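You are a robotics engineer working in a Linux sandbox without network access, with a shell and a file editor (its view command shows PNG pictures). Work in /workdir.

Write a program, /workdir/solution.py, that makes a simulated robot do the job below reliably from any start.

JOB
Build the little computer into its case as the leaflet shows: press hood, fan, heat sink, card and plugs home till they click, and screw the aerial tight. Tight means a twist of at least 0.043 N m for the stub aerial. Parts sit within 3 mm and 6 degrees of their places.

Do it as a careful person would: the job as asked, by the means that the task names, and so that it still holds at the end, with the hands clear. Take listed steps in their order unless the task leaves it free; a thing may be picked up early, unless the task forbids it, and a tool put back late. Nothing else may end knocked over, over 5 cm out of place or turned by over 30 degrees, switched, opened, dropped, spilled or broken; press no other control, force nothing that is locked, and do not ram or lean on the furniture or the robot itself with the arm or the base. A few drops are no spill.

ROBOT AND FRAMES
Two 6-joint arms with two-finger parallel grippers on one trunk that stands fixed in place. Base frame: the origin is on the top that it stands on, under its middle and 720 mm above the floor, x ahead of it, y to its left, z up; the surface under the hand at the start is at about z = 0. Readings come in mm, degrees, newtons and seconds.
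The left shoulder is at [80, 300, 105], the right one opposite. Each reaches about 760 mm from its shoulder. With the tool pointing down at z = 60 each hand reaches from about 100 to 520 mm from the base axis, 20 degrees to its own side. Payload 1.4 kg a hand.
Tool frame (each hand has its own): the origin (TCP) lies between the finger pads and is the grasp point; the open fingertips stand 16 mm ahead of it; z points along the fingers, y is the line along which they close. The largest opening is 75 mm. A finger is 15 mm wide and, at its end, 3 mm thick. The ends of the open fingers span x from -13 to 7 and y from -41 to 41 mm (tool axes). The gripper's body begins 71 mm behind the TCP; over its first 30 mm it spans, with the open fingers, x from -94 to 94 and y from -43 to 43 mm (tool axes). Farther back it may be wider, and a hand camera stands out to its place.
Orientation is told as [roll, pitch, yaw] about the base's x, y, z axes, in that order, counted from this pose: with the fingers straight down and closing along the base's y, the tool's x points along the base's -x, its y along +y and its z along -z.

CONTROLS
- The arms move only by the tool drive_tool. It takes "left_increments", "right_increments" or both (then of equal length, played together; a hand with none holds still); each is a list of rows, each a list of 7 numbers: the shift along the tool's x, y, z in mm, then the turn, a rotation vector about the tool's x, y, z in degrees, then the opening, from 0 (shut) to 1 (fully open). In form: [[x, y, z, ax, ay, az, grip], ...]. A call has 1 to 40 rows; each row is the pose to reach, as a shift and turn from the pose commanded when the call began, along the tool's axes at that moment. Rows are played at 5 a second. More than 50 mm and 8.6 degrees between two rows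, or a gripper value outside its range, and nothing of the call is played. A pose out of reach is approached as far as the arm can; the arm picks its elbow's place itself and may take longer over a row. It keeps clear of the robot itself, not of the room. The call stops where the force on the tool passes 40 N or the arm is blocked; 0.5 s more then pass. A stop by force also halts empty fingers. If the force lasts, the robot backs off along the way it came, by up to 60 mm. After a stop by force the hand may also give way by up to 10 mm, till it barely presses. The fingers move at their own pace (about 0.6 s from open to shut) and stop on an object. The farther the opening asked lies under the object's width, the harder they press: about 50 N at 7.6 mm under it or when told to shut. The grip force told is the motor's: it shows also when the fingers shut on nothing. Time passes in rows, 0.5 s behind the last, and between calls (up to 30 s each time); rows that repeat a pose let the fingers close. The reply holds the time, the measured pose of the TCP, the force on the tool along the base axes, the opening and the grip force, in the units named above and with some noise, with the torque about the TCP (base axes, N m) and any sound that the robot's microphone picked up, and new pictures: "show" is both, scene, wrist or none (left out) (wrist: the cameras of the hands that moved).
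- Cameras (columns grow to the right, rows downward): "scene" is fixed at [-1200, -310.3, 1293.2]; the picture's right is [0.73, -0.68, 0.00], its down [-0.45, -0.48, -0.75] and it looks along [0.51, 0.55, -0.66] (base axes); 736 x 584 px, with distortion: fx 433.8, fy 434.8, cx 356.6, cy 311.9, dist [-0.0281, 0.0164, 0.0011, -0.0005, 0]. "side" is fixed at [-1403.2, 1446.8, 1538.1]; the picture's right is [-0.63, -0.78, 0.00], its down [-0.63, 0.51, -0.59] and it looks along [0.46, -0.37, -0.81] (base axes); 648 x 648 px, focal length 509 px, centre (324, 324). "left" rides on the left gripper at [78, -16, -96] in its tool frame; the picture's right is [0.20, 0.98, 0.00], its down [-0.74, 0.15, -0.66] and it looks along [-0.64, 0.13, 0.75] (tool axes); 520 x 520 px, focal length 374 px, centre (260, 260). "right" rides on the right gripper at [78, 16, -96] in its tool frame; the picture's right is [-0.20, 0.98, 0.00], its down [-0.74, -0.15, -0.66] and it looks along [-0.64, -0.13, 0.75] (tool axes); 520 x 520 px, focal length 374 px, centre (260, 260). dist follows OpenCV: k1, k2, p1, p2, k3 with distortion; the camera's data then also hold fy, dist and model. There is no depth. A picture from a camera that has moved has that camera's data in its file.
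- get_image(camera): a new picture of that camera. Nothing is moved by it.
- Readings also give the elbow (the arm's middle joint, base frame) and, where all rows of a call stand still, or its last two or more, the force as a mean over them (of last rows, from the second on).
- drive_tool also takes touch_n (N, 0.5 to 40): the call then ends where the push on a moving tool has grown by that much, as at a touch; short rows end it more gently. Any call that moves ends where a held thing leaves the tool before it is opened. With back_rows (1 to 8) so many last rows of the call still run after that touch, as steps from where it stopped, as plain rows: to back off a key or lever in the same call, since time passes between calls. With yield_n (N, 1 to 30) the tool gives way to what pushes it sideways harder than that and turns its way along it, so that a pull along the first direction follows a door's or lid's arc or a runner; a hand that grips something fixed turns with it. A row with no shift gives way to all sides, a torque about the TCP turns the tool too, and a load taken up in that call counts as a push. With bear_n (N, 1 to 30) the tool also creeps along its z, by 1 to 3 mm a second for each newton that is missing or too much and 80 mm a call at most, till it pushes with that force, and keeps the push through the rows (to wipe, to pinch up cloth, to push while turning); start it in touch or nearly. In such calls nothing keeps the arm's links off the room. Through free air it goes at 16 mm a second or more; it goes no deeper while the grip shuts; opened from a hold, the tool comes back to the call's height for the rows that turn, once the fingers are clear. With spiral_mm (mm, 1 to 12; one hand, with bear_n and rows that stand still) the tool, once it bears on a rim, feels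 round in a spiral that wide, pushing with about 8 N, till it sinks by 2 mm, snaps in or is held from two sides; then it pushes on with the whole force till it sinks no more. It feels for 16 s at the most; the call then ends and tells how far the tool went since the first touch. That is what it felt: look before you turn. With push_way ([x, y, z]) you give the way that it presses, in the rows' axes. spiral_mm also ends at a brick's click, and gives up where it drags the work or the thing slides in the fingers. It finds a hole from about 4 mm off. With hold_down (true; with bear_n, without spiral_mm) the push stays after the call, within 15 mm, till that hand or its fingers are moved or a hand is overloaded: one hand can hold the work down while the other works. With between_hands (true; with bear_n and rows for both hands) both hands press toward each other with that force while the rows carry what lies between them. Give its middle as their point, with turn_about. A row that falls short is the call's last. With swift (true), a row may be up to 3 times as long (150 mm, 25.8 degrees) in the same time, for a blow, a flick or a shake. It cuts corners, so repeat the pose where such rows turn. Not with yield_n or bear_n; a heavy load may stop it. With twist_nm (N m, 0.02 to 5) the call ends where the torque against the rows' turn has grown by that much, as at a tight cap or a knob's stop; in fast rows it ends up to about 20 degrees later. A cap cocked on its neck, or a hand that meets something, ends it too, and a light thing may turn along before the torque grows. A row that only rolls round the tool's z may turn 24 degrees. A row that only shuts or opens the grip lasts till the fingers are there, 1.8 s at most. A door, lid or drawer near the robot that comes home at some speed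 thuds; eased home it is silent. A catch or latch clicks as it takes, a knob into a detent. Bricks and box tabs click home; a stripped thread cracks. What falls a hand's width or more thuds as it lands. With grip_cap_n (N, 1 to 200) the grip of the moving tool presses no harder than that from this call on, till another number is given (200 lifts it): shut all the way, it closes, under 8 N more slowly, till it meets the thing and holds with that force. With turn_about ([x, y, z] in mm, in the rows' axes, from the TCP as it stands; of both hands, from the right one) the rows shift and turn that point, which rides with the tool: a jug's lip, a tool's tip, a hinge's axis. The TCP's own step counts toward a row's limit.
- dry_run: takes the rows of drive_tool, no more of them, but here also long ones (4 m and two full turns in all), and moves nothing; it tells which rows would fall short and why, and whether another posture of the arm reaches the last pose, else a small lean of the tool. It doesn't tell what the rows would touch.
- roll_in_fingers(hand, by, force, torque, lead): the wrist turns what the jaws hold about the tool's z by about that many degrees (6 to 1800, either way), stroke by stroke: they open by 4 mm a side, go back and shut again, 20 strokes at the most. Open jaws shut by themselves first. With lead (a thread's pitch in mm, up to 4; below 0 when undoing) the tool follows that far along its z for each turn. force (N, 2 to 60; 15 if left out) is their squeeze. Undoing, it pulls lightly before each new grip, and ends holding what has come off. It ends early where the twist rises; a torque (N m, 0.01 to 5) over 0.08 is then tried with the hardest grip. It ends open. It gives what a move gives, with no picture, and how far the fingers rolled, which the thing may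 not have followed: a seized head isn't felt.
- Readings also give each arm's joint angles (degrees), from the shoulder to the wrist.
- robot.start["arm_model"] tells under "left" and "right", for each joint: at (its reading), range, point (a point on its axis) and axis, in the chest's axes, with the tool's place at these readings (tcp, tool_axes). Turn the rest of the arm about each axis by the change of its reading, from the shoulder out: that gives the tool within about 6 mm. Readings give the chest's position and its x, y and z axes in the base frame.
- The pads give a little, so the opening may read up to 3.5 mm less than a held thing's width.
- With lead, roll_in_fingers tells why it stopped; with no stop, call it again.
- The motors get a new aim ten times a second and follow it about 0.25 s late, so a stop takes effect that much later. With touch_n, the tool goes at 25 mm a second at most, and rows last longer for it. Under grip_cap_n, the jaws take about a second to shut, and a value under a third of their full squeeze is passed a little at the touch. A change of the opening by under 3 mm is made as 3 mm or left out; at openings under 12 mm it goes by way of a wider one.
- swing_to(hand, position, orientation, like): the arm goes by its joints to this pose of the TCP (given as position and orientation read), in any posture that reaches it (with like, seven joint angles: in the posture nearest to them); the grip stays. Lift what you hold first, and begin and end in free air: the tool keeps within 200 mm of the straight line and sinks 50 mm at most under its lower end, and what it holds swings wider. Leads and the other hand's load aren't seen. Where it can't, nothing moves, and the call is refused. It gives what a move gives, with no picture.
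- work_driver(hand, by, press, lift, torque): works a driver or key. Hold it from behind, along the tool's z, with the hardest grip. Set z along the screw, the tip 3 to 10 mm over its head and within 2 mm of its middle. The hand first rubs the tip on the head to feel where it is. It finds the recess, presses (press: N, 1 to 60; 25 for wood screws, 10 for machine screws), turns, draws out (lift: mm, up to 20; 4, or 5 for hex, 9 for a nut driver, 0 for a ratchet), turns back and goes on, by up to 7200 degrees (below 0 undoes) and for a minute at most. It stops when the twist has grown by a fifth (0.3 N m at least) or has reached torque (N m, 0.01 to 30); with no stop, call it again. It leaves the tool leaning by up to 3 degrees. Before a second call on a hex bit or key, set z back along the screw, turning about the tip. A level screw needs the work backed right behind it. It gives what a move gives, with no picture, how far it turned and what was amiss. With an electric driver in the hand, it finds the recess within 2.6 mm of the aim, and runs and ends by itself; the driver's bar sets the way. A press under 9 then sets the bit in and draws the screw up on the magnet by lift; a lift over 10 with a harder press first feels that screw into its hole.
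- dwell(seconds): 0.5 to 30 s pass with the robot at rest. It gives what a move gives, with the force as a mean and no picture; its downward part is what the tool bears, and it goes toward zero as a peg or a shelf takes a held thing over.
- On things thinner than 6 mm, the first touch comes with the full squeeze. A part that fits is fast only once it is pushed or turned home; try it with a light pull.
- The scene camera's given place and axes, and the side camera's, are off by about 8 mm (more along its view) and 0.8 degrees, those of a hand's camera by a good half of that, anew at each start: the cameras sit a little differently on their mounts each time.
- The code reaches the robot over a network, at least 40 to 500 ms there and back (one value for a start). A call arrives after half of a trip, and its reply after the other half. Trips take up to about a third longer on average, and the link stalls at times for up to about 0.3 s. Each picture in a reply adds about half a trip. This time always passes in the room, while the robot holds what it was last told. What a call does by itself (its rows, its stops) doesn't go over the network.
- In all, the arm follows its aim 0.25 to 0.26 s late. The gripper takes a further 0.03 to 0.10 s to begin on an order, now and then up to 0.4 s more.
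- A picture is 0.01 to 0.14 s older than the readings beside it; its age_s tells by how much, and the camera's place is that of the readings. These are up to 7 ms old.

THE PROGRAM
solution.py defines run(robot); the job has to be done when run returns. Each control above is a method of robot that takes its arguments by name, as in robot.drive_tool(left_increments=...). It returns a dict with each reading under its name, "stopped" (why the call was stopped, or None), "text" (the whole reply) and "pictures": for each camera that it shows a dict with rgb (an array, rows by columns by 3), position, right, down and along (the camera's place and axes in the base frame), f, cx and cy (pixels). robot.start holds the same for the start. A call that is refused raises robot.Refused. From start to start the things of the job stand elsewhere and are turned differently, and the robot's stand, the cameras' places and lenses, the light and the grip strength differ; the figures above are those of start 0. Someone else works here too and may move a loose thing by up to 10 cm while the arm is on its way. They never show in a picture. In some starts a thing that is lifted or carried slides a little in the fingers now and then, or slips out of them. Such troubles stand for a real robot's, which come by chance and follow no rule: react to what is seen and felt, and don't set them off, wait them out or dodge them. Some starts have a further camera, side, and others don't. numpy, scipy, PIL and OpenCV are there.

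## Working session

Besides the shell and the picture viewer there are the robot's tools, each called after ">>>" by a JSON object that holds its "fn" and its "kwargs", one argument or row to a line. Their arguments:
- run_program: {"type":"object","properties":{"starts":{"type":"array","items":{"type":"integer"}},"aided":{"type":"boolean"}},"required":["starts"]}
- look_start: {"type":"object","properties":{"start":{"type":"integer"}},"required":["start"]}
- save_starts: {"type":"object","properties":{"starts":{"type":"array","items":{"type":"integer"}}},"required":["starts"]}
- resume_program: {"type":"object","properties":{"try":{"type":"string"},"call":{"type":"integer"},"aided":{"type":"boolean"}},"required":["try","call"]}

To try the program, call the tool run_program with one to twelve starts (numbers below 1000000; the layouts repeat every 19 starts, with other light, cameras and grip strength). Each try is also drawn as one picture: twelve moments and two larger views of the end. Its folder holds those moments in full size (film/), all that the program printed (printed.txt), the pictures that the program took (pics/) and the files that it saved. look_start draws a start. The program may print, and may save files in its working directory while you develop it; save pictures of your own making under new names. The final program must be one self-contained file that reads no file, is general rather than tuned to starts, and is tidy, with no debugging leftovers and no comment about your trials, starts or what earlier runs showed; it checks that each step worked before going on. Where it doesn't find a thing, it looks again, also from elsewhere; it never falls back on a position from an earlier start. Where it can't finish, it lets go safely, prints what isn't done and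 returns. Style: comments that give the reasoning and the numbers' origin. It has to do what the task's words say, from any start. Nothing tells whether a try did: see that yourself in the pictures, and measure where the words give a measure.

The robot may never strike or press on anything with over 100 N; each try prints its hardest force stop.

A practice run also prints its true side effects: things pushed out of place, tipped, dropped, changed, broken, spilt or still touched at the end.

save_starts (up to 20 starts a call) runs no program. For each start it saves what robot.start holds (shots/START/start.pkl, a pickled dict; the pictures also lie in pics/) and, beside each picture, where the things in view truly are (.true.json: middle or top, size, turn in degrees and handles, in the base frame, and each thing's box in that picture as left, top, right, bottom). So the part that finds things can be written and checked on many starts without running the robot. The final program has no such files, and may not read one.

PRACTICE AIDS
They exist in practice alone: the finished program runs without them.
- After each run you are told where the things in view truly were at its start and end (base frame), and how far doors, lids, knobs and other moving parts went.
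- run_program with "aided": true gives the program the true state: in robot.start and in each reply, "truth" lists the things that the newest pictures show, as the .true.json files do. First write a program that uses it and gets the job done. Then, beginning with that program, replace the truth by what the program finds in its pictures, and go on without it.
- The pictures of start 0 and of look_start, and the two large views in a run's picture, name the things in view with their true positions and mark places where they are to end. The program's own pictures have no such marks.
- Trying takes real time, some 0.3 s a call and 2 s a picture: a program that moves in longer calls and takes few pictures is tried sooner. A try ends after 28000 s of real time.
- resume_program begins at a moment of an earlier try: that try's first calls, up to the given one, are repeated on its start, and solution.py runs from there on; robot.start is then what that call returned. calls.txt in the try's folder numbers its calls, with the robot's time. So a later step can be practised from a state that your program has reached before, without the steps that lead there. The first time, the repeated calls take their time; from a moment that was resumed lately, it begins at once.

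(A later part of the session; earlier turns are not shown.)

```bash
cd /workdir; cat src/p5_find.py src/p6_plan.py
```

```text
# ---------------------------------------------------------------------------------------------
# Finding things. Colours are given as Picture.tint gives them: a mean, and how widely it varies.

TABLE = (0, 0, 0), (0.06, 0.08, 0.7)
GREY = (-0.12, 0.29, -0.3), (0.07, 0.1, 0.45)
DARK = (-0.12, 0.27, -0.6), (0.12, 0.15, 0.6)
YELLOW = (-0.05, -0.4, 0.3), (0.1, 0.25, 0.5)
PURPLE = (0.06, 0.48, -0.3), (0.12, 0.13, 0.5)
TEAL = (-0.78, 0.27, 0), (0.25, 0.11, 0.7)
COPPER = (0.38, -0.1, -0.1), (0.18, 0.15, 0.6)
ORANGE = (0.55, -0.37, -0.1), (0.17, 0.23, 0.6)
GREEN = (-0.62, -0.08, -0.3), (0.28, 0.22, 0.7)
RED = (0.97, 0.08, -0.3), (0.23, 0.23, 0.7)
WOOD = (0.15, -0.06, 0), (0.07, 0.09, 0.5)


def dots(xs, ys):
    return np.array(list(itertools.product(xs, ys)), float)


def rim(width, depth):
    return np.delete(dots((-width / 2, 0, width / 2), (-depth / 2, 0, depth / 2)), 4, 0)


# How each thing looks from above: a colour, a height, and where at that height it shows.
PATTERNS = {
    "base": ((GREY, 10, rim(134, 84)), (YELLOW, 10, dots((-26.3, 26.3), [-38.5])), (TABLE, 0, rim(175, 125))),
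    "holder": ((RED, 66, dots((-33, -23), [-20])), (WOOD, 12, rim(92, 62)), (TABLE, 0, rim(135, 105))),
    "board": ((PURPLE, 2, rim(74, 46)), (TABLE, 0, rim(108, 76))),
    "heat sink": ((COPPER, 16, dots((-6, 0, 6), (-6, 0, 6))), (TABLE, 6, circle(56, 8))),
    "card": ((GREEN, 23, dots((-12, -4, 4, 12), [0])), (DARK, 10, dots((-8, 8), [0])),
             (TABLE, 12, dots((-28, 28), [0])), (TABLE, 12, dots((-10, 10), (-20, 20)))),
    "hood": ((TEAL, 38, np.r_[dots((-50, 3, 50), (-22, 0, 22)), dots((-35, -18), [18])]), (TABLE, 25, rim(150, 100))),
    "fan": ((ORANGE, 13, circle(9, 4)), (DARK, 15, rim(27, 27)), (TABLE, 6, circle(70, 8))),
}


class Finder(Cell):
    GRID = 2.5    # of the search for a pattern
    FOUND = 0.3   # the least merit of a sighting; other things and the leaflet's drawings stay under it
    # Postures that look down from about 380 mm. The hand hides a third of each picture, so they
    # overlap well; a second round looks from elsewhere. A wall may stand beside the table, so they
    # keep within 150 mm of the shoulder's side, and the outer ones serve only work that lies out there.
    ROUNDS = ([(45, -20, 105, 75, 50, 90), (22, -20, 105, 75, 50, 100), (0, -20, 105, 82, 50, 90), (-15, -20, 105, 82, 70, 90),
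               (-15, -30, 112, 82, 70, 110), (60, -20, 105, 82, 130, -110), (30, -30, 112, 82, 110, -110)],
              [(30, -20, 105, 75, 50, 110), (0, -20, 105, 75, 50, 110), (-15, -20, 105, 75, 70, 110),
               (75, -20, 105, 82, 130, -90), (45, -20, 105, 82, 130, -90), (15, -20, 105, 82, 115, -90)])
    OUTER = [(turn, -20, 105, 75, 55, 90) for turn in (-45, -75, -105)]

    def __init__(self, robot):
        super().__init__(robot)
        self.merits = dict.fromkeys(PATTERNS, 0.0)  # of each thing's best sighting; 0 while it is to be found

    def hosts(self, name):
        """What the part stands on, from the table up."""
        parent = self.belief.parent[name]
        return self.hosts(parent) + [parent] if parent in PARTS else []

    def lose(self, name):
        root = (self.hosts(name) + [name])[0]
        self.merits[root] = 0.0
        return Missing(f"the {root} is not where it was")

    def match_pattern(self, side, picture, name):
        """How well a thing's pattern fits somewhere on the table (0 to 1), and where."""
        eye = self.belief.where(side + " eye")
        centre = eye[:2, 3] - eye[:2, 2] * eye[2, 3] / eye[2, 2]
        steps, pad = self.GRID * np.arange(-170, 171), 46
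        places = centre + np.stack(np.meshgrid(steps, steps, indexing="ij"), -1)
        size, layers, best = len(steps) - 2 * pad, [], (0.0, None)
        for colour, height, points in PATTERNS[name]:
            seen = carry(inv(eye), np.dstack([places, np.full(places.shape[:2], height)]))
            layers.append((picture.sample(picture.likeness(colour), picture.project(seen)) * picture.inside(seen), points))
        for yaw in range(0, 360 // len(PARTS[name].turns), 10):
            total = 1
            for layer, points in layers:
                shifts = np.round(points @ flat(yaw=yaw)[:2, :2].T / self.GRID).astype(int) + pad
                total = total * sum(layer[i:i + size, j:j + size] for i, j in shifts) / len(points)
            i, j = np.unravel_index(total.argmax(), total.shape)
            if total[i, j] > best[0]:
                best = total[i, j], flat(*places[i + pad, j + pad], 0, yaw)
        return best[0] ** (1 / len(layers)), best[1]

    def sight(self, side, picture, name):
        """Looks for a thing anywhere in the picture, by colour first and then by its edges."""
        belief, shape, eye = self.belief, PARTS[name].shape, side + " eye"
        likeness, guess = self.match_pattern(side, picture, name)
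        if likeness < 0.45:
            return
        # The guess lies on the right ray whatever the camera's error: only distance and tilt are in doubt.
        table, slopes = belief.relative(eye, "table")
        slopes, at = adjoint(inv(guess)) @ slopes, table @ guess
        doubt, ray = np.diag(slopes @ belief.cov @ slopes.T), np.r_[unit(inv(at)[:3, 3]), 0, 0, 0]
        cov = np.diag([16, 16, 0.1, doubt[3], doubt[4], (300 / shape.radius) ** 2]) + 1.5 * doubt[2] * np.outer(ray, ray)
        others = self.hiders(side, name)[-1:] + [(PARTS[rider].shape, at @ belief.relative(name, rider)[0], 3)
                                                for rider in self.known() if name in self.hosts(rider)]
        turns = HALVES if name in ("hood", "board") else (0,)  # their patterns hardly tell their ends apart
        fit = max((picture.search(shape, at @ flat(yaw=turn), cov, others) for turn in turns), key=lambda fit: fit.score)
        merit, same = likeness * fit.score, False
        print(f"   sight {name} {likeness:.2f} {fit.score:.2f}", (belief.where(eye) @ fit.at)[:3, 3].round())  #D
        if merit < self.FOUND:
            return
        if self.merits[name]:
            seen = min((fit.at @ flat(yaw=turn) for turn in PARTS[name].turns), key=lambda m: abs(diff(table @ belief.where(name), m)[5]))
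            apart = diff(table @ belief.where(name), seen)
            same = norm(apart[:2]) < 12 + 3.5 * np.sqrt(doubt[0] + doubt[1]) and abs(apart[5]) < 20
        if same:
            fit = picture.fit(shape, seen, seen, cov, others, (1, 0.8))
        elif merit > self.merits[name]:
            self.stand_on_table(name, inv(table) @ fit.at, 60)
        else:
            return
        belief.learn(eye, name, fit, 2 * self.floor_of(name, fit.at))
        self.merits[name] = max(self.merits[name], merit)

    def stand_on_table(self, name, at, doubt):
        yaw = np.degrees(np.arctan2(at[1, 0], at[0, 0]))
        self.belief.put(name, "table", flat(*at[:2, 3], 0, yaw), (doubt, doubt, 0.3, 0.15, 0.15, doubt / 2))
        for plug, place in IN_HOLDER.items():
            if name == "holder" and plug not in self.belief.parent:
                self.belief.put(plug, "holder", flat(*place), (0.5, 0.5, 0.3, 0.7, 0.7, 1.5))

    def wanted(self):
        """The things that stand on the table by themselves, or are thought to."""
        return [name for name in PATTERNS if self.belief.parent.get(name, "table") == "table"]

    def sweep(self, side, postures):
        """Looks for the things from each posture; returns what map_clutter needs of each view."""
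        views = []
        self.park(OTHER[side])
        for joints in np.array(postures, float):
            self.travel(side, joints, grip=0, show="wrist")
            picture = self.picture(side)
            self.robot.note("survey", side=side)  #D
            views.append((side, self.arms[side].joints, Lens(self.arms[side].reply["pictures"][side]), picture.bare()))
            for name in self.wanted():
                self.sight(side, picture, name)
        return views

    def survey(self):
        """Sweeps both hand cameras over the table, to find the things and the room between them."""
        views = []
        self.merits = {name: min(merit, self.FOUND) for name, merit in self.merits.items()}
        for postures in self.ROUNDS:
            views += self.sweep("left", postures) + self.sweep("right", postures)
            aside = self.belief.where("base")[1, 3] if self.merits["base"] else 0
            if abs(aside) > 200:
                views += self.sweep("left" if aside > 0 else "right", self.OUTER)
            if all(self.merits[name] for name in self.wanted()):
                break
        self.map_clutter(views)

    def map_clutter(self, views):
        """Wherever no view shows bare table and no known thing stands, something else does. It is
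        taken to rise from its rim as steeply as the leaflets on their stands."""
        floor = np.dstack([self.MAP, np.zeros(self.MAP.shape[:2])])
        votes = np.zeros(self.MAP.shape[:2])
        for side, joints, lens, mask in views:
            mount, on_hand = self.belief.local[side + " eye"], carry(inv(self.belief.tool_at(side, joints)), floor)
            seen = carry(inv(mount), on_hand)
            in_view = lens.inside(seen)
            in_view[in_view] = ~hand_shape(0).hides(mount[:3, 3], on_hand[in_view], 4)
            # Each thing hides some table behind it, so a view of bare table counts for more.
            votes += in_view * (3.0 * lens.sample(mask, lens.project(seen), cv2.INTER_NEAREST) - 1)
        bare = np.uint8(votes > 0)
        for name in self.known():
            outline = cv2.convexHull(np.int32(np.transpose(self.cells(carry(self.belief.where(name), PARTS[name].shape.sparse))[::-1])))
            cv2.fillConvexPoly(bare, outline, 1)
            cv2.polylines(bare, [outline], True, 1, 5)
        covered = cv2.morphologyEx(1 - bare, cv2.MORPH_OPEN, np.ones((2, 2)))
        # The leaflets face the robot: all along their sides they rise with x from their foot.
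        rows = np.arange(len(covered))[:, None]
        foot = np.maximum.accumulate(np.where(cv2.morphologyEx(covered, cv2.MORPH_OPEN, np.ones((25, 25))), 0, rows))
        depth = 5 * np.maximum(cv2.distanceTransform(covered, cv2.DIST_L2, 3), (rows - foot) * (foot > 0))
        self.clutter = np.where(covered, np.minimum(20 + 1.3 * depth, 200), -np.inf)


# ---------------------------------------------------------------------------------------------
# Choosing a hand and a hold.

@dataclass(eq=False)
class Hold:
    side: str
    grasp: np.ndarray  # the tool in the part's frame
    width: float
    cost: float = 0.0


@dataclass
class Plan:
    merit: float
    hold: Hold
    host: str         # what the part is put on ...
    seat: np.ndarray  # ... and where


class Planner(Finder):
    EASY = 12.0  # the ease of a pose that leaves nothing to wish for

    def __init__(self, robot):
        super().__init__(robot)
        self.hold = None  # the last one that was taken
        self.failed = []  # the holds that went wrong with the present part

    def holds(self, part):
        for side, (x, y, z, yaw, width), flip, lean in itertools.product(self.arms, part.holds, HALVES, (0, 10, -10, 20, -20, 30, -30)):
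            # A leaning finger's end dips by half its width times the sine.
            tips = flat(x, y, z + 6.3 * abs(np.sin(np.radians(lean))), yaw + flip)
            grasp = tips @ DOWN @ pose(turn=(0, lean, 0)) @ pose(-TIPS)
            failures = sum(old.side == side and norm(diff(old.grasp, grasp)[3:]) < 25 for old in self.failed)
            yield Hold(side, grasp, width, 0.4 * abs(lean) + 4 * failures)

    def ease(self, part, hold, at, rise):
        """How well the hand stands with the part at this pose, and rise over it: the least of its
        joints' slack (degrees) and of twice the room round its fingers (mm). It must be over 0."""
        arm, tool, least = self.arms[hold.side], at @ hold.grasp, self.EASY
        for up in (0, rise):
            least = min(least, arm.slack(self.belief.joints_for(hold.side, flat(z=up) @ tool)) - 1.5)
            if least < 0:
                return least
        hands = [hand_shape(min(round(hold.width + spare), 75)) for spare in (0, 6)]
        least = min(least, 2 * min(gap(hand, tool, *other, 8) for other in self.obstacles([part.name]) for hand in hands) - 1)
        # The map takes shadows for things too, so it only speaks against a pose, and rules none out.
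        return least / (1 + max(self.intrusion(carry(tool, hands[1].sparse)) + 10, 0) / 10)

    def takes(self, part):
        """The holds by which the part can be taken as it stands, with their merits."""
        if part.name in self.held.values():
            return [(0.0, Hold(self.hold.side, inv(self.belief.local[part.name]), self.hold.width))]
        at, takes = self.belief.where(part.name), []
        for hold in self.holds(part):
            ease = self.ease(part, hold, at, 20)
            if ease > 0:
                # With the elbow folded over 130 degrees, the hand camera comes near the upper arm.
                # The arm itself knows best how near; a fold of 2 degrees more is the margin.
                joints = self.belief.joints_for(hold.side, at @ hold.grasp)
                if joints[2] < 130 or self.arms[hold.side].would_fit(joints + (0, -1.5, 2, 0, 0, 0)):
                    takes.append((min(ease, self.EASY / 2) - self.EASY / 2 - hold.cost, hold))
        return takes

    def seatings(self, part, takes):
        """The plans that put the part in its place by one of these holds, the best first."""
        plans = []
        for (merit, hold), turn in itertools.product(takes, part.turns):
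            seat = flat(*part.seat, turn)
            ease = self.ease(part, hold, self.belief.where(part.host) @ seat, part.clear)
            if ease > 0:
                plans.append(Plan(merit + ease, hold, part.host, seat))
        return sorted(plans, key=lambda plan: -plan.merit)

    def free_spots(self, part):
        """Poses on the table with 15 mm of bare table round the part, the nearest first."""
        here, things = self.belief.where(part.name), self.obstacles([part.name])
        # Only between the other things is there sure to be table; a wall has its colour too.
        ys = [self.belief.where(name)[1, 3] for name in self.known()]
        spots = dots(range(120, 461, 30), np.arange(min(ys) - 30, max(ys) + 31, 30))
        spots = spots[norm(np.abs(spots) - (60, 300)) > 170]
        size = part.shape.high - part.shape.low + 30
        floor = level(dots(*(np.linspace(-s / 2, s / 2, int(s / 8) + 2) for s in size[:2])), (0, 0), 0)
        for spot, yaw in itertools.product(spots[np.argsort(norm(spots - here[:2, 3]))], range(0, 360 // len(part.turns), 30)):
            at = flat(*spot, 0, yaw)
            if self.intrusion(carry(at, floor)) < 0 and all(gap(part.shape, at, *other, 20) >= 20 for other in things):
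                yield at

    def relay(self, part, takes):
        """A plan that sets the part down where it can be taken anew for its place, or None."""
        firsts = sorted(takes, key=lambda take: -take[0])[:3]
        seconds = self.seatings(part, [(-hold.cost, hold) for hold in self.holds(part)])[:3]
        best = None
        for at in self.free_spots(part) if firsts and seconds else ():
            for merit, hold in firsts:
                put = min(self.ease(part, hold, at, 20), self.EASY / 2)
                for second in seconds if put > 2 else ():
                    take = min(self.ease(part, second.hold, at, 20), self.EASY / 2)
                    total = merit + put + take - self.EASY + second.merit
                    if take > 2 and (best is None or total > best.merit):
                        best = Plan(total, hold, "table", at)
            if best and best.merit > firsts[0][0] + seconds[0].merit - 0.5:
                break
        return best

    def choose(self, part):
        """The best plan for the part. A wrist rolls only 118 degrees each way, so a part that fits
        one way round may have to be set down and taken again; that is worth it for much more ease."""
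        takes = self.takes(part)
        plans = self.seatings(part, takes)[:1]
        if part.name not in IN_HOLDER and not (plans and plans[0].merit > 2):
            relay = self.relay(part, takes)
            plans += [relay] if relay and (not plans or relay.merit > plans[0].merit + 5) else []
        if not plans:
            raise Missing(f"no hand can bring the {part.name} to its place")
        return plans[-1]
```

```bash
cd /workdir; cat src/p7_job.py
```

```text
# ---------------------------------------------------------------------------------------------
# The job.

class Job(Planner):
    HOVER = 4.5  # how far over its pins, socket or stud a part is lined up
    SPARE = 14   # how much wider than a part the fingers open to take it
    # Where to aim in turn, in the tool's x and y, if a part that looks lined up does not go in.
    # Its place in the fingers is least sure along x, toward the camera.
    ASIDES = ((0, 0), (0, 0), (1, 0), (-1, 0), (0, 0.9), (0, -0.9), (1.9, 0), (-1.9, 0), (1, 1), (-1, -1), (1, -1), (-1, 1))

    def __init__(self, robot):
        super().__init__(robot)
        self.origin = None  # a plan that puts the held part back
        self.tight = False

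    def top_of(self, name):
        return carry(self.belief.where(name), PARTS[name].shape.sparse)[:, 2].max()

    def seat_of(self, plan):
        return self.belief.where(plan.host) @ plan.seat

    def over(self, side, goal, height, **options):
        """Travels to a place over the goal, with the tool at about this height."""
        self.park(OTHER[side])
        self.travel(side, self.climb(side, self.reach(side, goal), max(height, 100))[-1], show="wrist", **options)

    def behold(self, side, name):
        """Measures a part and what it stands on; one of the two must be seen."""
        names = self.hosts(name) + [name]
        if len(self.look(side, *names)) == len(names):
            raise self.lose(name)

    # --- Taking a part.

    def straddle(self, part, hold):
        """Brings the open fingers down on both sides of the part."""
        side, arm, belief = hold.side, self.arms[hold.side], self.belief
        goal = belief.where(part.name) @ hold.grasp
        # The fingers line up just over the part's top, where a landing's swing touches nothing.
        rise = self.top_of(part.name) + 8 - carry(goal, TIPS)[2]
        self.over(side, goal, goal[2, 3] + rise + 15, grip=(hold.width + self.SPARE) / WIDEST)
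        for i in range(10):
            self.behold(side, part.name)
            goal = belief.where(part.name) @ hold.grasp
            hover = self.reach(side, flat(z=rise) @ goal, lean=20)
            error = diff(belief.tool_at(side, hover), belief.where(side))
            print("  hover", error.round(2), arm.surprise.round(2))  #D
            if norm(error[:2]) > 1.6 + 0.1 * i or abs(error[2]) > 3 or norm(error[3:]) > 1.5 + 0.1 * i:
                self.land(side, hover, show="wrist")
                continue
            self.glide(side, goal, show="wrist")
            self.behold(side, part.name)
            error = diff(belief.where(part.name) @ hold.grasp, belief.where(side))
            print("  down", error.round(2), arm.surprise.round(2), arm.reply[side + "_ft_force"])  #D
            if norm(error[:2]) < 3 + 0.1 * i and abs(error[2]) < 3 and norm(error[3:]) < 4:
                return
            self.withdraw(side, part.name)
        raise Trouble(f"the fingers do not get round the {part.name}")

    def check_grip(self, side):
        """The pads give, so the opening reads up to 3.5 mm less than the part's width."""
        opening = self.arms[side].opening
        if not self.hold.width - 4.2 < opening < self.hold.width + 2:
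            raise Trouble(f"the fingers stand {opening} mm apart, for a part of {self.hold.width}")

    def pick(self, part, hold):
        side, arm, belief = hold.side, self.arms[hold.side], self.belief
        self.hold = hold
        self.straddle(part, hold)
        self.origin = Plan(0, hold, belief.parent[part.name], belief.local[part.name])
        arm.drive([arm.aim] * 2, grip=0, grip_cap_n=200, show="wrist")
        self.check_grip(side)
        belief.attach(part.name, side)
        self.held[side] = part.name
        self.stir(part.name, self.CLOSING)
        self.look(side, part.name)
        self.glide(side, flat(z=25) @ belief.where(side), show="wrist")
        self.check_grip(side)
        self.look(side, part.name)
        print("  lifted", arm.opening, diff(inv(hold.grasp), belief.local[part.name]).round(2), arm.surprise.round(2))  #D

    def stir(self, name, spread):
        self.belief.loosen(name, self.in_fingers(name, spread))
        self.stirred.add(name)

    # --- Putting it in.

    def offset(self, part, plan):
        """Looks how far the part is from its seat, in the seat's axes."""
        side, around = plan.hold.side, ["base"] + [name for name in ("board", "hood") if name in self.seated]
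        if self.held[side]:
            self.check_grip(side)
        missing = self.look(side, *around, part.name)
        if set(around) <= set(missing):
            raise self.lose("base")
        error = diff(self.seat_of(plan), self.belief.where(part.name))
        print("  offset", part.name, error.round(2), missing, self.arms[side].surprise.round(2), self.arms[side].reply[side + "_ft_force"], self.arms[side].reply["time_s"])  #D
        return error

    def line_up(self, part, plan, aside):
        """Brings the held part to hang where the shoulder alone will swing it onto its place, and
        returns its height. Each landing scatters by about 0.6 mm, so it is repeated until one is good."""
        side, arm, belief = plan.hold.side, self.arms[plan.hold.side], self.belief
        for i in range(14):
            error, local = self.offset(part, plan), belief.local[part.name]
            goal = flat(*belief.where(side)[:2, :2] @ aside) @ self.seat_of(plan) @ flat(z=part.lead)
            miss = diff(goal, belief.tool_at(side, arm.swing(arm.joints, local[:3, 3], error[2] - part.lead)) @ local)
            if part.turns == ROUND:
                miss[5] = 0
            print("  miss", miss.round(2))  #D
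            if norm(miss[:2]) < part.play + 0.05 * i and abs(error[2] - part.lead - self.HOVER) < 3 and norm(miss[3:]) < 1.2 + 0.08 * i:
                return error[2]
            # The first landing at a new place may be 5 mm off, so it keeps clear of everything.
            if error[2] > part.clear - 5 and (error[2] > part.clear + 6 or norm(error[:2]) > 2.5 + norm(aside) or arm.push() > 6):
                joints = self.reach(side, flat(z=part.clear - part.lead) @ goal @ inv(local))
            else:
                joints = arm.swing(self.reach(side, goal @ inv(local)), local[:3, 3], -self.HOVER)
            self.land(side, joints, show="wrist")
        raise Trouble(f"the {part.name} does not come to hang over its place")

    def touched(self, name):
        """A touch may shift the base on the table, and the part in the fingers."""
        self.belief.loosen("base", (0.3, 0.3, 0.02, 0.02, 0.02, 0.2))
        self.stir(name, self.PRESSED)

    def dip(self, side, drop):
        """Lowers the held part by the shoulder alone: several joints would not keep in step. Where
        it meets something, each mm that is left over presses with about 0.7 N."""
        arm = self.arms[side]
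        rows = [arm.swing(arm.aimed(), self.foot(side), d) for d in np.linspace(0, drop, int(drop / 3) + 2)[1:]]
        self.bear(side, rows + rows[-1:] * 2, show="wrist")
        self.touched(self.held[side])

    def lower(self, side, goal):
        """Sinks the held part to this pose at 20 mm a second, and lets it bear with about 4 N."""
        arm, local = self.arms[side], self.belief.local[self.held[side]]
        rows = self.line_to(side, flat(z=-1) @ goal @ inv(local), 4)
        self.bear(side, rows + [rows[-1] + arm.load(rows[-1], local[:3, 3], 3)] * 3, show="wrist")
        self.touched(self.held[side])

    def press(self, side):
        """Presses the held part straight down, harder and harder, until something clicks.
        Push fits need up to 24 N; the gears' give costs a tenth of what is asked."""
        arm, clicks, start = self.arms[side], self.arms[side].clicks, self.arms[side].joints
        for low, high in ((4, 20), (20, 27), (27, 34)):
            loads = [arm.load(start, self.foot(side), force) for force in (*np.linspace(low, high, 5)[1:], high, high)]
            self.bear(side, [start + load + arm.LAG * np.clip(load, -1, 1) for load in loads])
            print("  press", high, arm.reply[side + "_ft_force"], (arm.joints - start).round(1))  #D
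            if arm.clicks > clicks or arm.reply["stopped"]:
                break
        self.touched(self.held[side])

    def relax(self, side):
        """Takes the push off, or the hand would plunge when it lets go."""
        for _ in range(3):
            self.bear(side, [self.arms[side].joints] * 2, show="wrist")
            print("  relaxed", self.arms[side].reply[side + "_ft_force"])  #D
            if self.arms[side].push() < 6:
                break

    def insert(self, part, plan):
        """Puts the held part on its pins, socket or stud, and presses it till it clicks."""
        side, arm, belief = plan.hold.side, self.arms[plan.hold.side], self.belief
        goal = self.seat_of(plan) @ inv(belief.local[part.name])
        self.over(side, goal, goal[2, 3] + part.clear + 15)
        clicks = arm.clicks
        for aside in np.array(self.ASIDES):
            height = self.line_up(part, plan, aside)
            self.dip(side, height - part.lead + 6)
            error = self.offset(part, plan)
            print("  DIPPED", part.name, aside, error.round(1))  #D
            if error[2] < part.caught and norm(error[:2]) < 2.5:
                if part.lead > 6 and error[2] > part.rest + 1.5:
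                    self.lower(side, self.seat_of(plan) @ flat(z=part.rest))
                if part.clicks and arm.clicks == clicks:
                    self.press(side)
                self.relax(side)
                error = self.offset(part, plan)
                if arm.clicks > clicks if part.clicks else error[2] < part.rest + 2:
                    return
            print("RETRY", part.name)  #D
            self.glide(side, flat(z=part.lead + self.HOVER + 3 - error[2]) @ belief.where(side), show="wrist")
        raise Trouble(f"the {part.name} does not go in")

    # --- Letting go.

    def withdraw(self, side, name):
        """Draws the open fingers up clear of the part."""
        tool = self.belief.where(side)
        self.glide(side, flat(z=self.top_of(name) + 15 - carry(tool, TIPS)[2]) @ tool, show="wrist")

    def release(self, side, host):
        arm, belief, name = self.arms[side], self.belief, self.held[side]
        belief.attach(name, host)
        belief.loosen(name, self.play_of(name) / 4)
        self.held[side] = None
        arm.drive([arm.aim] * 2, grip=(self.hold.width + 7) / WIDEST)
        self.withdraw(side, name)

    def settle(self, part, plan):
        """Lets go of a part that is home, and looks that it stays there."""
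        self.release(plan.hold.side, part.host)
        error = self.offset(part, plan) - np.eye(6)[2] * part.rest
        if norm(error[:3]) > 3 or norm(error[3:5 if part.turns == ROUND else 6]) > 6:
            raise Trouble(f"the {part.name} sits {norm(error[:3]):.1f} mm and {norm(error[3:]):.1f} degrees off")
        self.belief.put(part.name, part.host, plan.seat @ flat(z=part.rest), (0.3, 0.3, 0.2, 0.3, 0.3, 0.4))
        self.seated.append(part.name)

    def set_down(self, part, plan):
        """Stands the held part on the table, or back in the holder."""
        side, belief = plan.hold.side, self.belief
        goal = self.seat_of(plan) @ inv(belief.local[part.name])
        self.over(side, goal, goal[2, 3] + 40)
        for height in (25, 14):
            self.look(side, *[name for name in ("holder", part.name) if name in (plan.host, part.name)])
            self.land(side, self.reach(side, flat(z=height) @ self.seat_of(plan) @ inv(belief.local[part.name])), show="wrist")
        # With nothing else in view the table's height is in doubt by some mm, so the part is felt down.
        for depth in (2, 6, 10):
            self.lower(side, flat(z=-depth) @ self.seat_of(plan))
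            print("  set down", depth, diff(self.seat_of(plan), belief.where(part.name)).round(1), self.arms[side].push())  #D
            if diff(self.seat_of(plan), belief.where(part.name))[2] > -depth:
                break
        self.relax(side)
        self.release(side, plan.host)
        if plan.host == "table":
            self.stand_on_table(part.name, belief.where(part.name), 5)

    # --- The aerial.

    def round_aerial(self, side, yaw):
        return Hold(side, flat(0, 0, PARTS["aerial"].holds[0][2] + 2, yaw) @ DOWN @ pose(-TIPS), 10.8)

    def stroke_room(self):
        """The hand, and the yaws from and to which it can best turn round the aerial: up to 160 degrees."""
        at, options = self.belief.where("aerial"), []
        for side in self.arms:
            eases = [self.ease(PARTS["aerial"], self.round_aerial(side, yaw), at, 0) for yaw in range(0, 360, 20)] * 2
            for first, count in itertools.product(range(18), range(2, 9)):
                least = min(eases[first:first + count + 1])
                if least > 1:
                    options.append((count + least / 4, side, 20 * (first + count), 20 * first))
        if not options:
            raise Trouble("no hand can turn round the aerial")
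        return max(options)[1:]

    def stroke(self, side, grasps, squeeze):
        """One stroke clockwise with a light push, and back with open fingers. Returns the twist at
        its end; with no squeeze, that is the wrist's own friction."""
        arm, belief = self.arms[side], self.belief
        poses = [belief.where("aerial") @ grasp for grasp in grasps]
        if squeeze:
            arm.drive([arm.aim] * 2, grip=0, grip_cap_n=squeeze)
            self.check_grip(side)
        self.bear(side, [row + arm.load(row, TIPS, 3 * bool(squeeze)) for row in self.rows_through(side, poses[1:])])
        twist = arm.reply[side + "_wrist_torque"][2]
        print("  stroke", squeeze, twist, arm.opening, arm.reply[side + "_ft_force"])  #D
        self.bear(side, [arm.joints])
        arm.drive([arm.aim] * 2, grip=(self.hold.width + 11) / WIDEST)
        rows = self.rows_through(side, poses[-2::-1])
        self.play(side, rows[:1], rows[1:] + rows[-1:] * 3, show="wrist")
        belief.loosen("aerial", (0.1, 0.1, 0.4, 0.3, 0.3, 0))
        self.look(side, "base", "hood", "aerial")
        print("  back", diff(poses[0], belief.where(side)).round(1), arm.surprise.round(2), belief.local["aerial"][:3, 3].round(1))  #D
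        return twist

    def screw(self):
        """Turns the aerial down stroke by stroke; its thread has three turns. The fingers limit the
        twist: squeezing with about 24 N they slip on it at some 0.12 N m, far under what strips it."""
        side, start, end = self.stroke_room()
        grasps = [self.round_aerial(side, yaw).grasp for yaw in np.linspace(start, end, int(np.ceil((start - end) / 7)) + 1)]
        self.hold = self.round_aerial(side, start)
        self.straddle(PARTS["aerial"], self.hold)
        friction, twists = self.stroke(side, grasps, 0), []
        for turned in range(0, 7 * 360, start - end):
            twists.append(self.stroke(side, grasps, 20 if turned < 5 * 360 else 40) - friction)
            # The reading scatters by 0.015 N m: two strokes must show well over the 0.043 that is asked.
            if len(twists) > 1 and min(twists[-2:]) > 0.075:
                self.tight = True
                break
        self.withdraw(side, "aerial")
        print("SCREWED", turned, friction, np.round(twists, 2))  #D
        if not self.tight:
            raise Trouble("the aerial does not get tight")

    # --- From the first look to the last.

    def begin(self):
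        for side in self.arms:
            self.see_fingers(side, self.picture(side))
        for side in self.arms:
            self.play(side, [self.PARKED])
        self.survey()
        self.robot.mark(self, "surveyed")  #D

    def advance(self, part):
        """Brings one part from wherever it is into its place."""
        for name in self.wanted():
            if not self.merits[name] and name in ("base", "holder" if part.name in IN_HOLDER else part.name):
                raise Missing(f"the {name} is nowhere to be seen")
        for _ in range(3):
            if part.name in self.seated:
                break
            plan = self.choose(part)
            print("PLAN", part.name, plan.hold.side, plan.hold.width, round(plan.hold.cost, 1), plan.host, round(plan.merit, 1))  #D
            if part.name not in self.held.values():
                self.pick(part, plan.hold)
                self.robot.mark(self, part.name[:4] + "_picked")  #D
            if plan.host == "table":
                self.set_down(part, plan)
            else:
                self.insert(part, plan)
                self.settle(part, plan)
                self.robot.mark(self, part.name[:4] + "_done")  #D
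        if part.name not in self.seated:
            raise Trouble(f"the {part.name} finds no place to be taken from")
        if part.name == "aerial":
            self.screw()

    def recover(self, keep):
        """Gets the hands out of trouble: up into free air, and empty unless they keep their load."""
        for side, arm in self.arms.items():
            name = self.held[side]
            if name:
                arm.drive([arm.aim] * 3)  # fingers that have lost their part take a moment to shut
                if arm.opening < self.hold.width - 4.2:
                    self.dropped(side)
            elif self.hold and self.hold.side == side and arm.grip < 0.01 < arm.opening - 1:
                arm.drive([arm.aim] * 2, grip=(self.hold.width + self.SPARE) / WIDEST)
            tool = self.belief.where(side)
            if tool[2, 3] < 135:
                self.glide(side, flat(z=140 - tool[2, 3]) @ tool)
            if self.held[side] and not keep:
                self.set_down(PARTS[name], self.origin)

    def dropped(self, side):
        name, self.held[side] = self.held[side], None
        self.stand_on_table(name, self.belief.where(name), 60)
        self.merits[name] = 0.0

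    def install(self, part):
        self.hold, self.failed, trouble = None, [], None
        for _ in range(6):
            try:
                if trouble:
                    self.recover(keep=isinstance(trouble, Missing))
                    if isinstance(trouble, Missing) or not all(self.merits.values()):
                        self.survey()
                return self.advance(part)
            except Trouble as new:
                print(f"Trouble with the {part.name}: {new}.")
                trouble = new
                if self.hold and not isinstance(new, Missing):
                    self.failed.append(self.hold)
        raise Trouble(f"the {part.name} has failed six times")

    def finish(self):
        """Leaves the hands empty and clear, as far as that can be done safely."""
        for action in (lambda: self.recover(keep=False), lambda: self.park("left"), lambda: self.park("right")):
            try:
                action()
            except Trouble as trouble:
                print(f"While clearing the hands: {trouble}.")


def run(robot):
    job = Job(robot)
    parts = [part for part in PARTS.values() if part.host]
    try:
        job.begin()
        for part in parts:
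            job.install(part)
    except Trouble as trouble:
        print(f"Giving up: {trouble}.")
    job.finish()
    undone = [f"the {part.name} is not in its place" for part in parts if part.name not in job.seated]
    undone += [] if job.tight else ["the aerial is not tight"]
    print("Not done: " + "; ".join(undone) + "." if undone else "Done: all parts are in, and the aerial is tight.")
```

```bash
cd /workdir; cat src/p1_shapes.py; cat dev/hooks.py dev/build.py dev/rp.py dev/feas.py dev/ed.py dev/sv.py
```

```text
# ---------------------------------------------------------------------------------------------
# Shapes: edges to look for, and convex solids that hide edges and stand in the hand's way.

CORNERS = ((1, 1), (-1, 1), (-1, -1), (1, -1))


def oblong(width, depth, radius=0.0):
    """A rectangle's outline, anticlockwise, with rounded corners if there is a radius."""
    if not radius:
        return np.multiply(CORNERS, (width / 2, depth / 2))
    arcs = np.pi / 2 * (np.arange(4)[:, None] + np.linspace(0, 1, 4))
    centres = oblong(width - 2 * radius, depth - 2 * radius)[:, None]
    return (centres + radius * np.stack([np.cos(arcs), np.sin(arcs)], -1)).reshape(-1, 2)


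def circle(diameter, sides=16, turn=0.0):
    angles = np.radians(turn + 360 * np.arange(sides) / sides)
    return diameter / 2 * np.c_[np.cos(angles), np.sin(angles)]


def level(outline, at, z):
    return np.c_[outline + at, np.full(len(outline), z)]


class Shape:
    def __init__(self):
        self.edges, self.solids = [], []

    def edge(self, start, end, face, other_face, weight=1.0):
        columns = np.broadcast_arrays(*map(np.atleast_2d, (start, end, face, other_face)))
        self.edges.append(np.c_[np.hstack(columns), np.full(len(columns[0]), weight)])

    def hull(self, rings, foot=True, solid=True, edges=True, hollow=False, weight=1.0):
        """A convex body through a stack of rings, or with hollow a hole of that form."""
        after = [np.roll(ring, -1, 0) for ring in rings]
        sides = [unit(np.cross(after[i + 1] - rings[i], rings[i + 1] - after[i])) for i in range(len(rings) - 1)]
        bottom, top = (unit(np.cross(rings[i], after[i]).sum(0)) for i in (0, -1))
        faces = [-bottom] + [-side if hollow else side for side in sides] + [top]
        if edges:
            for i in range(0 if foot else 1, len(rings)):
                self.edge(rings[i], after[i], faces[i], faces[i + 1], weight)
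        if edges and not hollow:
            for low, high, side in zip(rings, rings[1:], sides):
                self.edge(low, high, side, np.roll(side, 1, 0), weight)
        if solid and not hollow:
            points, normals = np.concatenate(rings), np.concatenate(sides + [[-bottom, top]])
            middle = (points.max(0) + points.min(0)) / 2
            self.solids.append((normals, (points @ normals.T).max(0), middle, norm(points - middle).max()))
        return self

    def loft(self, at, levels, **how):
        return self.hull([level(outline, at, z) for z, outline in levels], **how)

    def prism(self, at, outline, low, high, **how):
        return self.loft(at, [(low, outline), (high, outline)], **how)

    def turned(self, at, profile, **how):
        return self.loft(at, [(z, circle(diameter)) for z, diameter in profile], **how)

    def mark(self, at, outline, z, weight=1.0):
        """An outline that shows on a level face: print, or the mouth of a hole."""
        ring = level(outline, at, z)
        self.edge(ring, np.roll(ring, -1, 0), (0, 0, 1), (0, 0, 0), weight)
        return self

    def done(self, spacing=1.0):
        """Cuts the edges into samples."""
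        edges = np.concatenate(self.edges)
        lengths = norm(edges[:, 3:6] - edges[:, :3])
        counts = np.maximum(np.round(lengths / spacing), 1).astype(int)
        part = np.concatenate([(np.arange(n) + 0.5) / n for n in counts])
        start, end, self.face, self.other_face, weight = np.split(np.repeat(edges, counts, 0), [3, 6, 9, 12], 1)
        self.points, self.way = start + (end - start) * part[:, None], unit(end - start)
        self.length, self.weight = np.repeat(lengths / counts, counts), weight[:, 0]
        # A crease of 45 degrees or more shows by itself, a softer one only on the outline.
        self.sharp = (self.face * self.other_face).sum(1) < 0.72
        self.low, self.high = self.points.min(0), self.points.max(0)
        self.middle, self.radius = (self.low + self.high) / 2, norm(self.high - self.low) / 2
        # One sample for each 4 mm cube is enough to tell how near two shapes come.
        self.sparse = self.points[np.unique(np.round(self.points / 4), axis=0, return_index=True)[1]]
        return self

    def hides(self, eye, points, grow=-0.08):
        """Which of the points lie behind or inside a solid, seen from the eye."""
        hidden = np.zeros(len(points), bool)
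        rays = points - eye
        ranges = norm(rays)
        for normals, offsets, middle, radius in self.solids:
            along = rays @ (middle - eye) / ranges
            near = ((middle - eye) ** 2).sum() - along ** 2 < (radius + 1 + grow) ** 2
            k = np.flatnonzero(near & ~hidden & (along - radius < ranges))
            if len(k):
                rate = rays[k] @ normals.T + 1e-12
                cut = (offsets + grow - normals @ eye) / rate
                hidden[k] = np.where(rate < 0, cut, 0).max(1) < np.minimum(np.where(rate > 0, cut, 1).min(1), 1)
        return hidden

    def distance(self, points, most):
        """How near the points come to a solid (never too much), counted up to most."""
        for normals, offsets, middle, radius in self.solids:
            near = points[norm(points - middle) < radius + most]
            if len(near):
                most = min(most, (near @ normals.T - offsets).max(1).min())
        return most


def gap(a, at_a, b, at_b, most):
    """The room between two placed shapes, counted up to most."""
    b_in_a = inv(at_a) @ at_b
    if norm(carry(b_in_a, b.middle) - a.middle) > a.radius + b.radius + most:
        return most
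    return b.distance(carry(inv(b_in_a), a.sparse), a.distance(carry(b_in_a, b.sparse), most))


# The sizes below were measured in close pictures from several sides, to about 0.1 mm. Each part's
# origin is under its middle; put together, all have the base's axes, with its FRONT mark at -y.

def base_shape():
    s = Shape().prism((0, 0), oblong(149.1, 99.6, 7.4), 2.7, 10)
    s.prism((3.4, 0), oblong(57, 30), 10, 15.9, foot=False)
    for a, b in CORNERS:
        s.turned((39 * a, 23.5 * b), [(10, 7.8), (15.9, 7.8)])
        s.turned((39 * a, 23.5 * b), [(15.9, 3.9), (21.2, 3.9), (23, 1.7)], foot=False)
    for a in (1, -1):
        s.turned((53 * a, 16 * a), [(10, 6), (15.6, 6), (19, 2.6)])
        s.mark((26.3 * a, 0), np.array([[0, -45.7], [4, -35], [-4, -35]]), 10, weight=2)
    return s.done()


def board_shape():
    s = Shape().prism((0, 0), oblong(88, 56, 2.1), 0, 1.9)
    for a, b in CORNERS:
        s.mark((39 * a, 23.5 * b), circle(5), 1.9)
    s.loft((-18, -8), [(1.9, oblong(13.8, 13.8)), (4.8, oblong(13.8, 13.8)), (6, oblong(12.2, 12.2))])
    s.loft((-14, 19), [(1.9, oblong(27.9, 3.3)), (7, oblong(27.9, 3.3)), (8, oblong(27, 1.6))])
    for y in (0, -17):
        s.prism((22.05, y), oblong(16, 8.7), 1.9, 15.3)
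    s.prism((26, 18), circle(8.8, 6, 30), 1.9, 8.7)
    s.turned((26, 18), [(8.7, 5), (15.2, 5), (16.9, 3.1)], foot=False)
    s.turned((3.1, -20.9), [(1.9, 5.8), (9.6, 5.8)])
    s.prism((-39.9, 0), oblong(7.7, 9.8), 1.9, 5.4)
    s.prism((3.9, -2.1), oblong(8.2, 11.8), 1.9, 3.2, foot=False)
    return s.done()


def sink_shape():
    """A plate with 25 fins; the inner ones stand in each other's shade, and show only their tops."""
    s = Shape().prism((0, 0), oblong(22, 22), 0, 6, weight=0).mark((0, 0), oblong(22, 22), 0)
    for at in itertools.product(4.8 * np.arange(-2, 3), repeat=2):
        s.prism(at, oblong(3, 3), 6, 18, foot=False, edges=max(np.abs(at)) > 9, weight=0.5).mark(at, oblong(3, 3), 18, 0.5)
    return s.done()


def card_shape():
    s = Shape().prism((0, 0), oblong(33, 7.9), 0, 8).prism((0, 0), oblong(33, 2), 8, 24.8)
    for x in (-8.1, 8.1):
        s.prism((x, 0), oblong(9.9, 4.7), 11.9, 20.8)
    return s.done(0.7)


def hood_shape():
    s = Shape().prism((0, 0), oblong(117.7, 58.7, 3), 35.2, 37.8, solid=False)
    s.prism((24, 0), oblong(28, 51), 35.2, 37.8, hollow=True)
    for at, size in (((-24, 0), (68, 58.7)), ((48, 0), (20, 58.7)), ((24, 27.4), (30, 3.8)), ((24, -27.4), (30, 3.8))):
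        s.prism(at, oblong(*size), 35.2, 37.8, edges=False)  # the roof round the window
    s.mark((-18, -8), circle(25, 32), 37.8)
    for a, b in CORNERS:
        s.turned((-18 + 13 * a, -8 + 13 * b), [(37.8, 2.9), (43, 2.9), (43.8, 1.4)])
    for a in (1, -1):
        s.prism((57.2 * a, 0), oblong(3.6, 58.2), 9.5, 35.2, foot=False)
        s.prism((53.1 * a, 0), oblong(12, 58.5), 0, 9.5)
    return s.done()


def fan_shape():
    s = Shape().prism((0, 0), oblong(34, 34, 2), 0, 14.9, solid=False)
    s.prism((0, 0), oblong(34, 34, 2), 0, 13.4, edges=False)
    for a, b in CORNERS:
        s.mark((13 * a, 13 * b), circle(3.8), 14.9)
    return s.mark((0, 0), circle(21.5, 32), 14.9).mark((0, 0), circle(9.9, 24), 13.5).done()


def aerial_shape():
    s = Shape().turned((0, 0), [(0, 10.6), (8, 10.6)])
    for profile in ([(8, 10.8), (50.6, 10.8)], [(50.6, 10.8), (57, 7.8)], [(57, 7.8), (90, 6.3), (92, 4.4)]):
        s.turned((0, 0), profile, foot=False)
    return s.done()


def plug_shape(height):
    """A metal end, a body with edges rounded by 2 mm, and a dark band that stands a little proud."""
    arc = [(2 * np.sin(a), oblong(14 + 4 * np.cos(a), 4.35 + 4 * np.cos(a), 2 * np.cos(a) + 0.05)) for a in np.radians([0, 30, 60, 90])]
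    s = Shape().prism((0, 0), oblong(12, 4.5), 0, 10.6, weight=0.5)
    s.loft((0, 0), [(12.5 - z, outline) for z, outline in arc[::-1]] + [(height - 2 + z, outline) for z, outline in arc])
    return s.prism((0, 0), oblong(18.4, 8.75, 2), height - 11.2, height - 9.6, solid=False, weight=0.6).done()


def holder_shape():
    s = Shape().prism((0, 0), oblong(110, 80), 0, 11.8)
    for x in (-28, 28):
        s.prism((x, -20), oblong(21.7, 14.3), 11.8, 22)
    return s.done()


@functools.lru_cache(40)
def hand_shape(opening):
    """The fingers at this opening, with their carriages and the gripper's body behind them."""
    def section(z, side):
        back = (16 - z) / 72
        inner, outer = 3.6 * back - 0.35, np.interp(-z, [-16, 11, 56], [2.84, 7.3, 25.3])
        front, rear = 4.8 + 1.24 * back, -7.8 - 62.6 * back
        ring = np.array([[front, inner, z], [front, outer, z], [rear, inner + 2, z], [rear, inner, z]])
        ring[:, 1] = side * (ring[:, 1] + opening / 2)
        return ring[::side]

    s = Shape()
    for side in (1, -1):
        s.hull([section(-11, side), section(16, side)], foot=False)
        s.hull([section(-56, side), section(-11, side)], edges=False)
        low, high = section(-50, side), section(-11, side)
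        faces = unit(np.cross(np.roll(high, -1, 0) - low, high - np.roll(low, -1, 0)))
        s.edge(low, high, faces, np.roll(faces, 1, 0))
    # Weight 0: these only hide things and take up room. The body's size is the data sheet's.
    s.prism((-39, 0), oblong(110, opening + 76), -75, -54, weight=0)
    s.prism((-39, 0), oblong(110, 100), -190, -75, weight=0)
    s.prism((78, 0), oblong(40, 70), -125, -73, solid=False, weight=0)
    return s.done(1.5)
"""Development hooks: logs, overlays, truth-based finding."""
import sys,os,time,pickle; sys.path.insert(0,'/workdir/dev')
import main
from viz import *
from rec import Rec
REAL=sys.stdout
def quiet(): sys.stdout=open('verbose.txt','w',buffering=1)
def say(*a,**k): print(*a); print(*a,file=REAL,flush=True,**k)
TRUE={'base':'case base','holder':'plug holder','board':'computer board','heat sink':'heat sink','card':'servo card','hood':'case hood','fan':'cooling fan','aerial':'stub aerial','receiver':'trackball receiver','stick':'memory stick'}
def extra(r): return [l for l in r['text'].split('\n') if not l.startswith(('left_','right_','chest','time','head','stops so far')) and 'joints allow' not in l and 'mean force' not in l]
def truth_of(r,name):
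    for t in r.get('truth') or []:
        if t['name']==TRUE[name]: return t
class Log(Rec):
    def __getattr__(s,n):
        fn=Rec.__getattr__(s,n)
        def call(**kw):
            r=fn(**kw); s.last=r; e=extra(r) if 'text' in r else []
            if (e and n!='get_image') or r.get('stopped'): print(f'   [{s.n} {n} t={r.get("time_s")}]',r.get('stopped'),e,flush=True)
            return r
        return call
def install(job):
    os.makedirs('ov',exist_ok=True)
    cls=type(job); see0=cls.see; look0=cls.look
    def see(self,side,picture,name,*a,**k):
        t=time.process_time(); before=self.belief.local[name]
        ok=see0(self,side,picture,name,*a,**k); _,fit,others,at=self.last
        print(f'   see {self.robot.n} {name} {fit.score:.2f} px {fit.pixels:.0f} innov',diff(at,fit.at) if fit.score else None,'own',diff(before,self.belief.local[name]),f'{time.process_time()-t:.2f}s','' if ok else 'FAIL',flush=True)
        self._items.append((PARTS[name].shape,fit.at if fit.score else at,others)); self._txt+=f'\n{name} {fit.score:.2f}'; self._pic=picture
        self.robot.note('fit',name=name,side=side,at=fit.at,score=fit.score,info=fit.info,joints=self.arms[side].joints,world=self.belief.where(name))
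        return ok
    def look(self,side,*names,**k):
        self._items=[]; self._txt=f'{self.robot.n}'
        out=look0(self,side,*names,**k)
        if self._items: cv2.imwrite(f'ov/{self.robot.n:03d}.jpg',draw(self._pic,self._items,size=760,text=self._txt,pad=25),[1,92])
        return out
    cls.see=see; cls.look=look; job._items=[]; job._txt=''
def save(job,tag):
    rob=job.robot; job.robot=None
    rep={}
    for h,a in job.arms.items(): a.robot=None; rep[h]=a.reply; a.reply=None
    st={k:v for k,v in job.__dict__.items() if k not in('last','_items','_pic')}
    pickle.dump(st,open(f'state_{rob.n:03d}_{tag}.pkl','wb'))
    job.robot=rob
    for h,a in job.arms.items(): a.robot=rob; a.reply=rep[h]
    print('STATE',rob.n,tag,'t',rob.last.get('time_s'),'cpu',round(time.process_time(),1),flush=True)
def restore(robot,path):
    job=Job.__new__(Job); job.__dict__.update(pickle.load(open(path,'rb'))); job.robot=robot
    robot.n=int(os.path.basename(path).split('_')[1])
    for a in job.arms.values():
        a.robot=robot; a.reply=dict(robot.start); a.reply['pictures']={}
    robot.last=robot.start
    return job
def mark(self,job,tag): save(job,tag)
Log.mark=mark
def summary():
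    L=open('verbose.txt').read().split('\n')
    n=lambda k: sum(l.lstrip().startswith(k) for l in L)
    out=[l[:150] for l in L if l.startswith(('Trouble','Giving','While','Not done','Done'))]
    print('plans',*[l.split()[-5][0]+l.split()[-1]+('T' if 'table' in l else '') for l in L if l.startswith('PLAN')],'| retry',*[l[6:10] for l in L if l.startswith('RETRY')],'| wide',*[l.split()[1][:4] for l in L if l.lstrip().startswith('WIDE')],'|',*out,file=REAL)
def dev_run(robot):
    quiet(); robot=Log(robot)
    job0=main.Job.__init__
    def init(self,r): job0(self,r); install(self)
    main.Job.__init__=init
    try: main.run(robot)
    finally:
        print('END',robot.n,robot.last.get('time_s'),time.process_time(),flush=True); summary()
"""python build.py [dev|final]"""
import glob,sys
src=''.join(open(f).read() for f in sorted(glob.glob('/workdir/src/p*.py')))
open('/workdir/dev/main.py','w').write(src)
mode=sys.argv[1] if len(sys.argv)>1 else ''
if mode=='final':
    open('/workdir/solution.py','w').write(''.join(l for l in src.splitlines(True) if not l.rstrip().endswith('#D')))
if mode=='dev':
    open('/workdir/solution.py','w').write("import sys; sys.path.insert(0,'/workdir/dev')\nfrom hooks import dev_run as run\n")
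import sys,pickle,os; sys.path.insert(0,'/workdir/dev')
from viz import *; from rec import load
import main
def calls(run):
    L=load(f'/workdir/runs/{run}/log.pkl'); return [None]+[e for e in L[1:] if e[0]!='note'],L
def state(run,fn):
    job=Job.__new__(Job); job.__dict__.update(pickle.load(open(f'/workdir/runs/{run}/{fn}','rb'))); return job
def feed(job,side,rep):
    job.arms[side].read(rep); return job.picture(side)
from rp import *
from hooks import TRUE
import glob,json,re,time
EXTRA={3:41,5:43,9:47,11:49,14:52,15:53}
def layout(s):
    out={}
    txt=open('/workdir/dev/lay.txt').read().split('== start ')[s+1]
    for n,t in TRUE.items():
        m=re.search(t+r' +\[(.*?)\] \[.*?\] (\S+)',txt)
        if m: c=[float(x) for x in m[1].split(',')]; out[n]=(c[0],c[1],float(m[2]))
    if s in EXTRA:
        T=pickle.load(open(f'/workdir/dev/surveys/019_start{EXTRA[s]}.pkl','rb'))['truth']
        for n,t in TRUE.items(): out[n]=(*T[t]['centre'][:2],T[t]['yaw'])
    if s==8: out['card']=(147,115,-137)
    return out
def make(s):
    class R: start=pickle.load(open(f'/workdir/shots/{s}/start.pkl','rb'))
    Arm.would_fit=lambda s,q: q[2]<145
    job=Job(R); lay=layout(s)
    for a in job.arms.values(): a.joints=job.PARKED.astype(float)
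    for n in PATTERNS: job.stand_on_table(n,flat(*lay[n][:2],0,lay[n][2]),1)
    return job,lay
if __name__=='__main__':
  for s in map(int,sys.argv[1:]) if sys.argv[1:] else range(19):
    try: job,lay=make(s)
    except KeyError as e: print(s,'missing',e); continue
    line=f'{s:2d} base{lay["base"]} '; t=time.time()
    for n,part in PARTS.items():
        if not part.host: continue
        for k in range(3):
            try: p=job.choose(part)
            except Trouble: line+=f' {n[:4]}:NONE'; job.belief.put(n,part.host,flat(*part.seat),[1]*6); break
            line+=f' {n[:4]}:{p.hold.side[0]}{p.merit:.0f}'+(f'T{p.seat[:2,3]}' if p.host=='table' else '')
            job.belief.put(n,p.host,p.seat,[1]*6)
            if p.host!='table': break
        job.seated.append(n)
        if n=='aerial': r=job.stroke_room(); line+=f' screw {r[0][0]}{r[1]-r[2]}'
    print(line,round(time.time()-t))
def sub(f,a,b,c=1):
    f='/workdir/'+f; s=open(f).read(); assert a in s,(f,a); open(f,'w').write(s.replace(a,b,c))
def cut(f,a,b,new):
    """replace from a up to (not including) b; b None = end"""
    f='/workdir/'+f; s=open(f).read(); i=s.index(a); j=len(s) if b is None else s.index(b,i+1); open(f,'w').write(s[:i]+new+s[j:])
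from rp import *
from hooks import TRUE
import glob
def surveys(pat='*'):
    for f in sorted(glob.glob(f'/workdir/dev/surveys/{pat}.pkl')):
        d=pickle.load(open(f,'rb'))
        class R: start=d['start']
        d['name']=os.path.basename(f)[:-4]; d['R']=R
        d['true']={n:flat(*d['truth'][TRUE[n]]['centre'][:2],0 if n not in IN_HOLDER else 12,d['truth'][TRUE[n]]['yaw']) for n in PARTS if TRUE[n] in d['truth']}
        yield d
```

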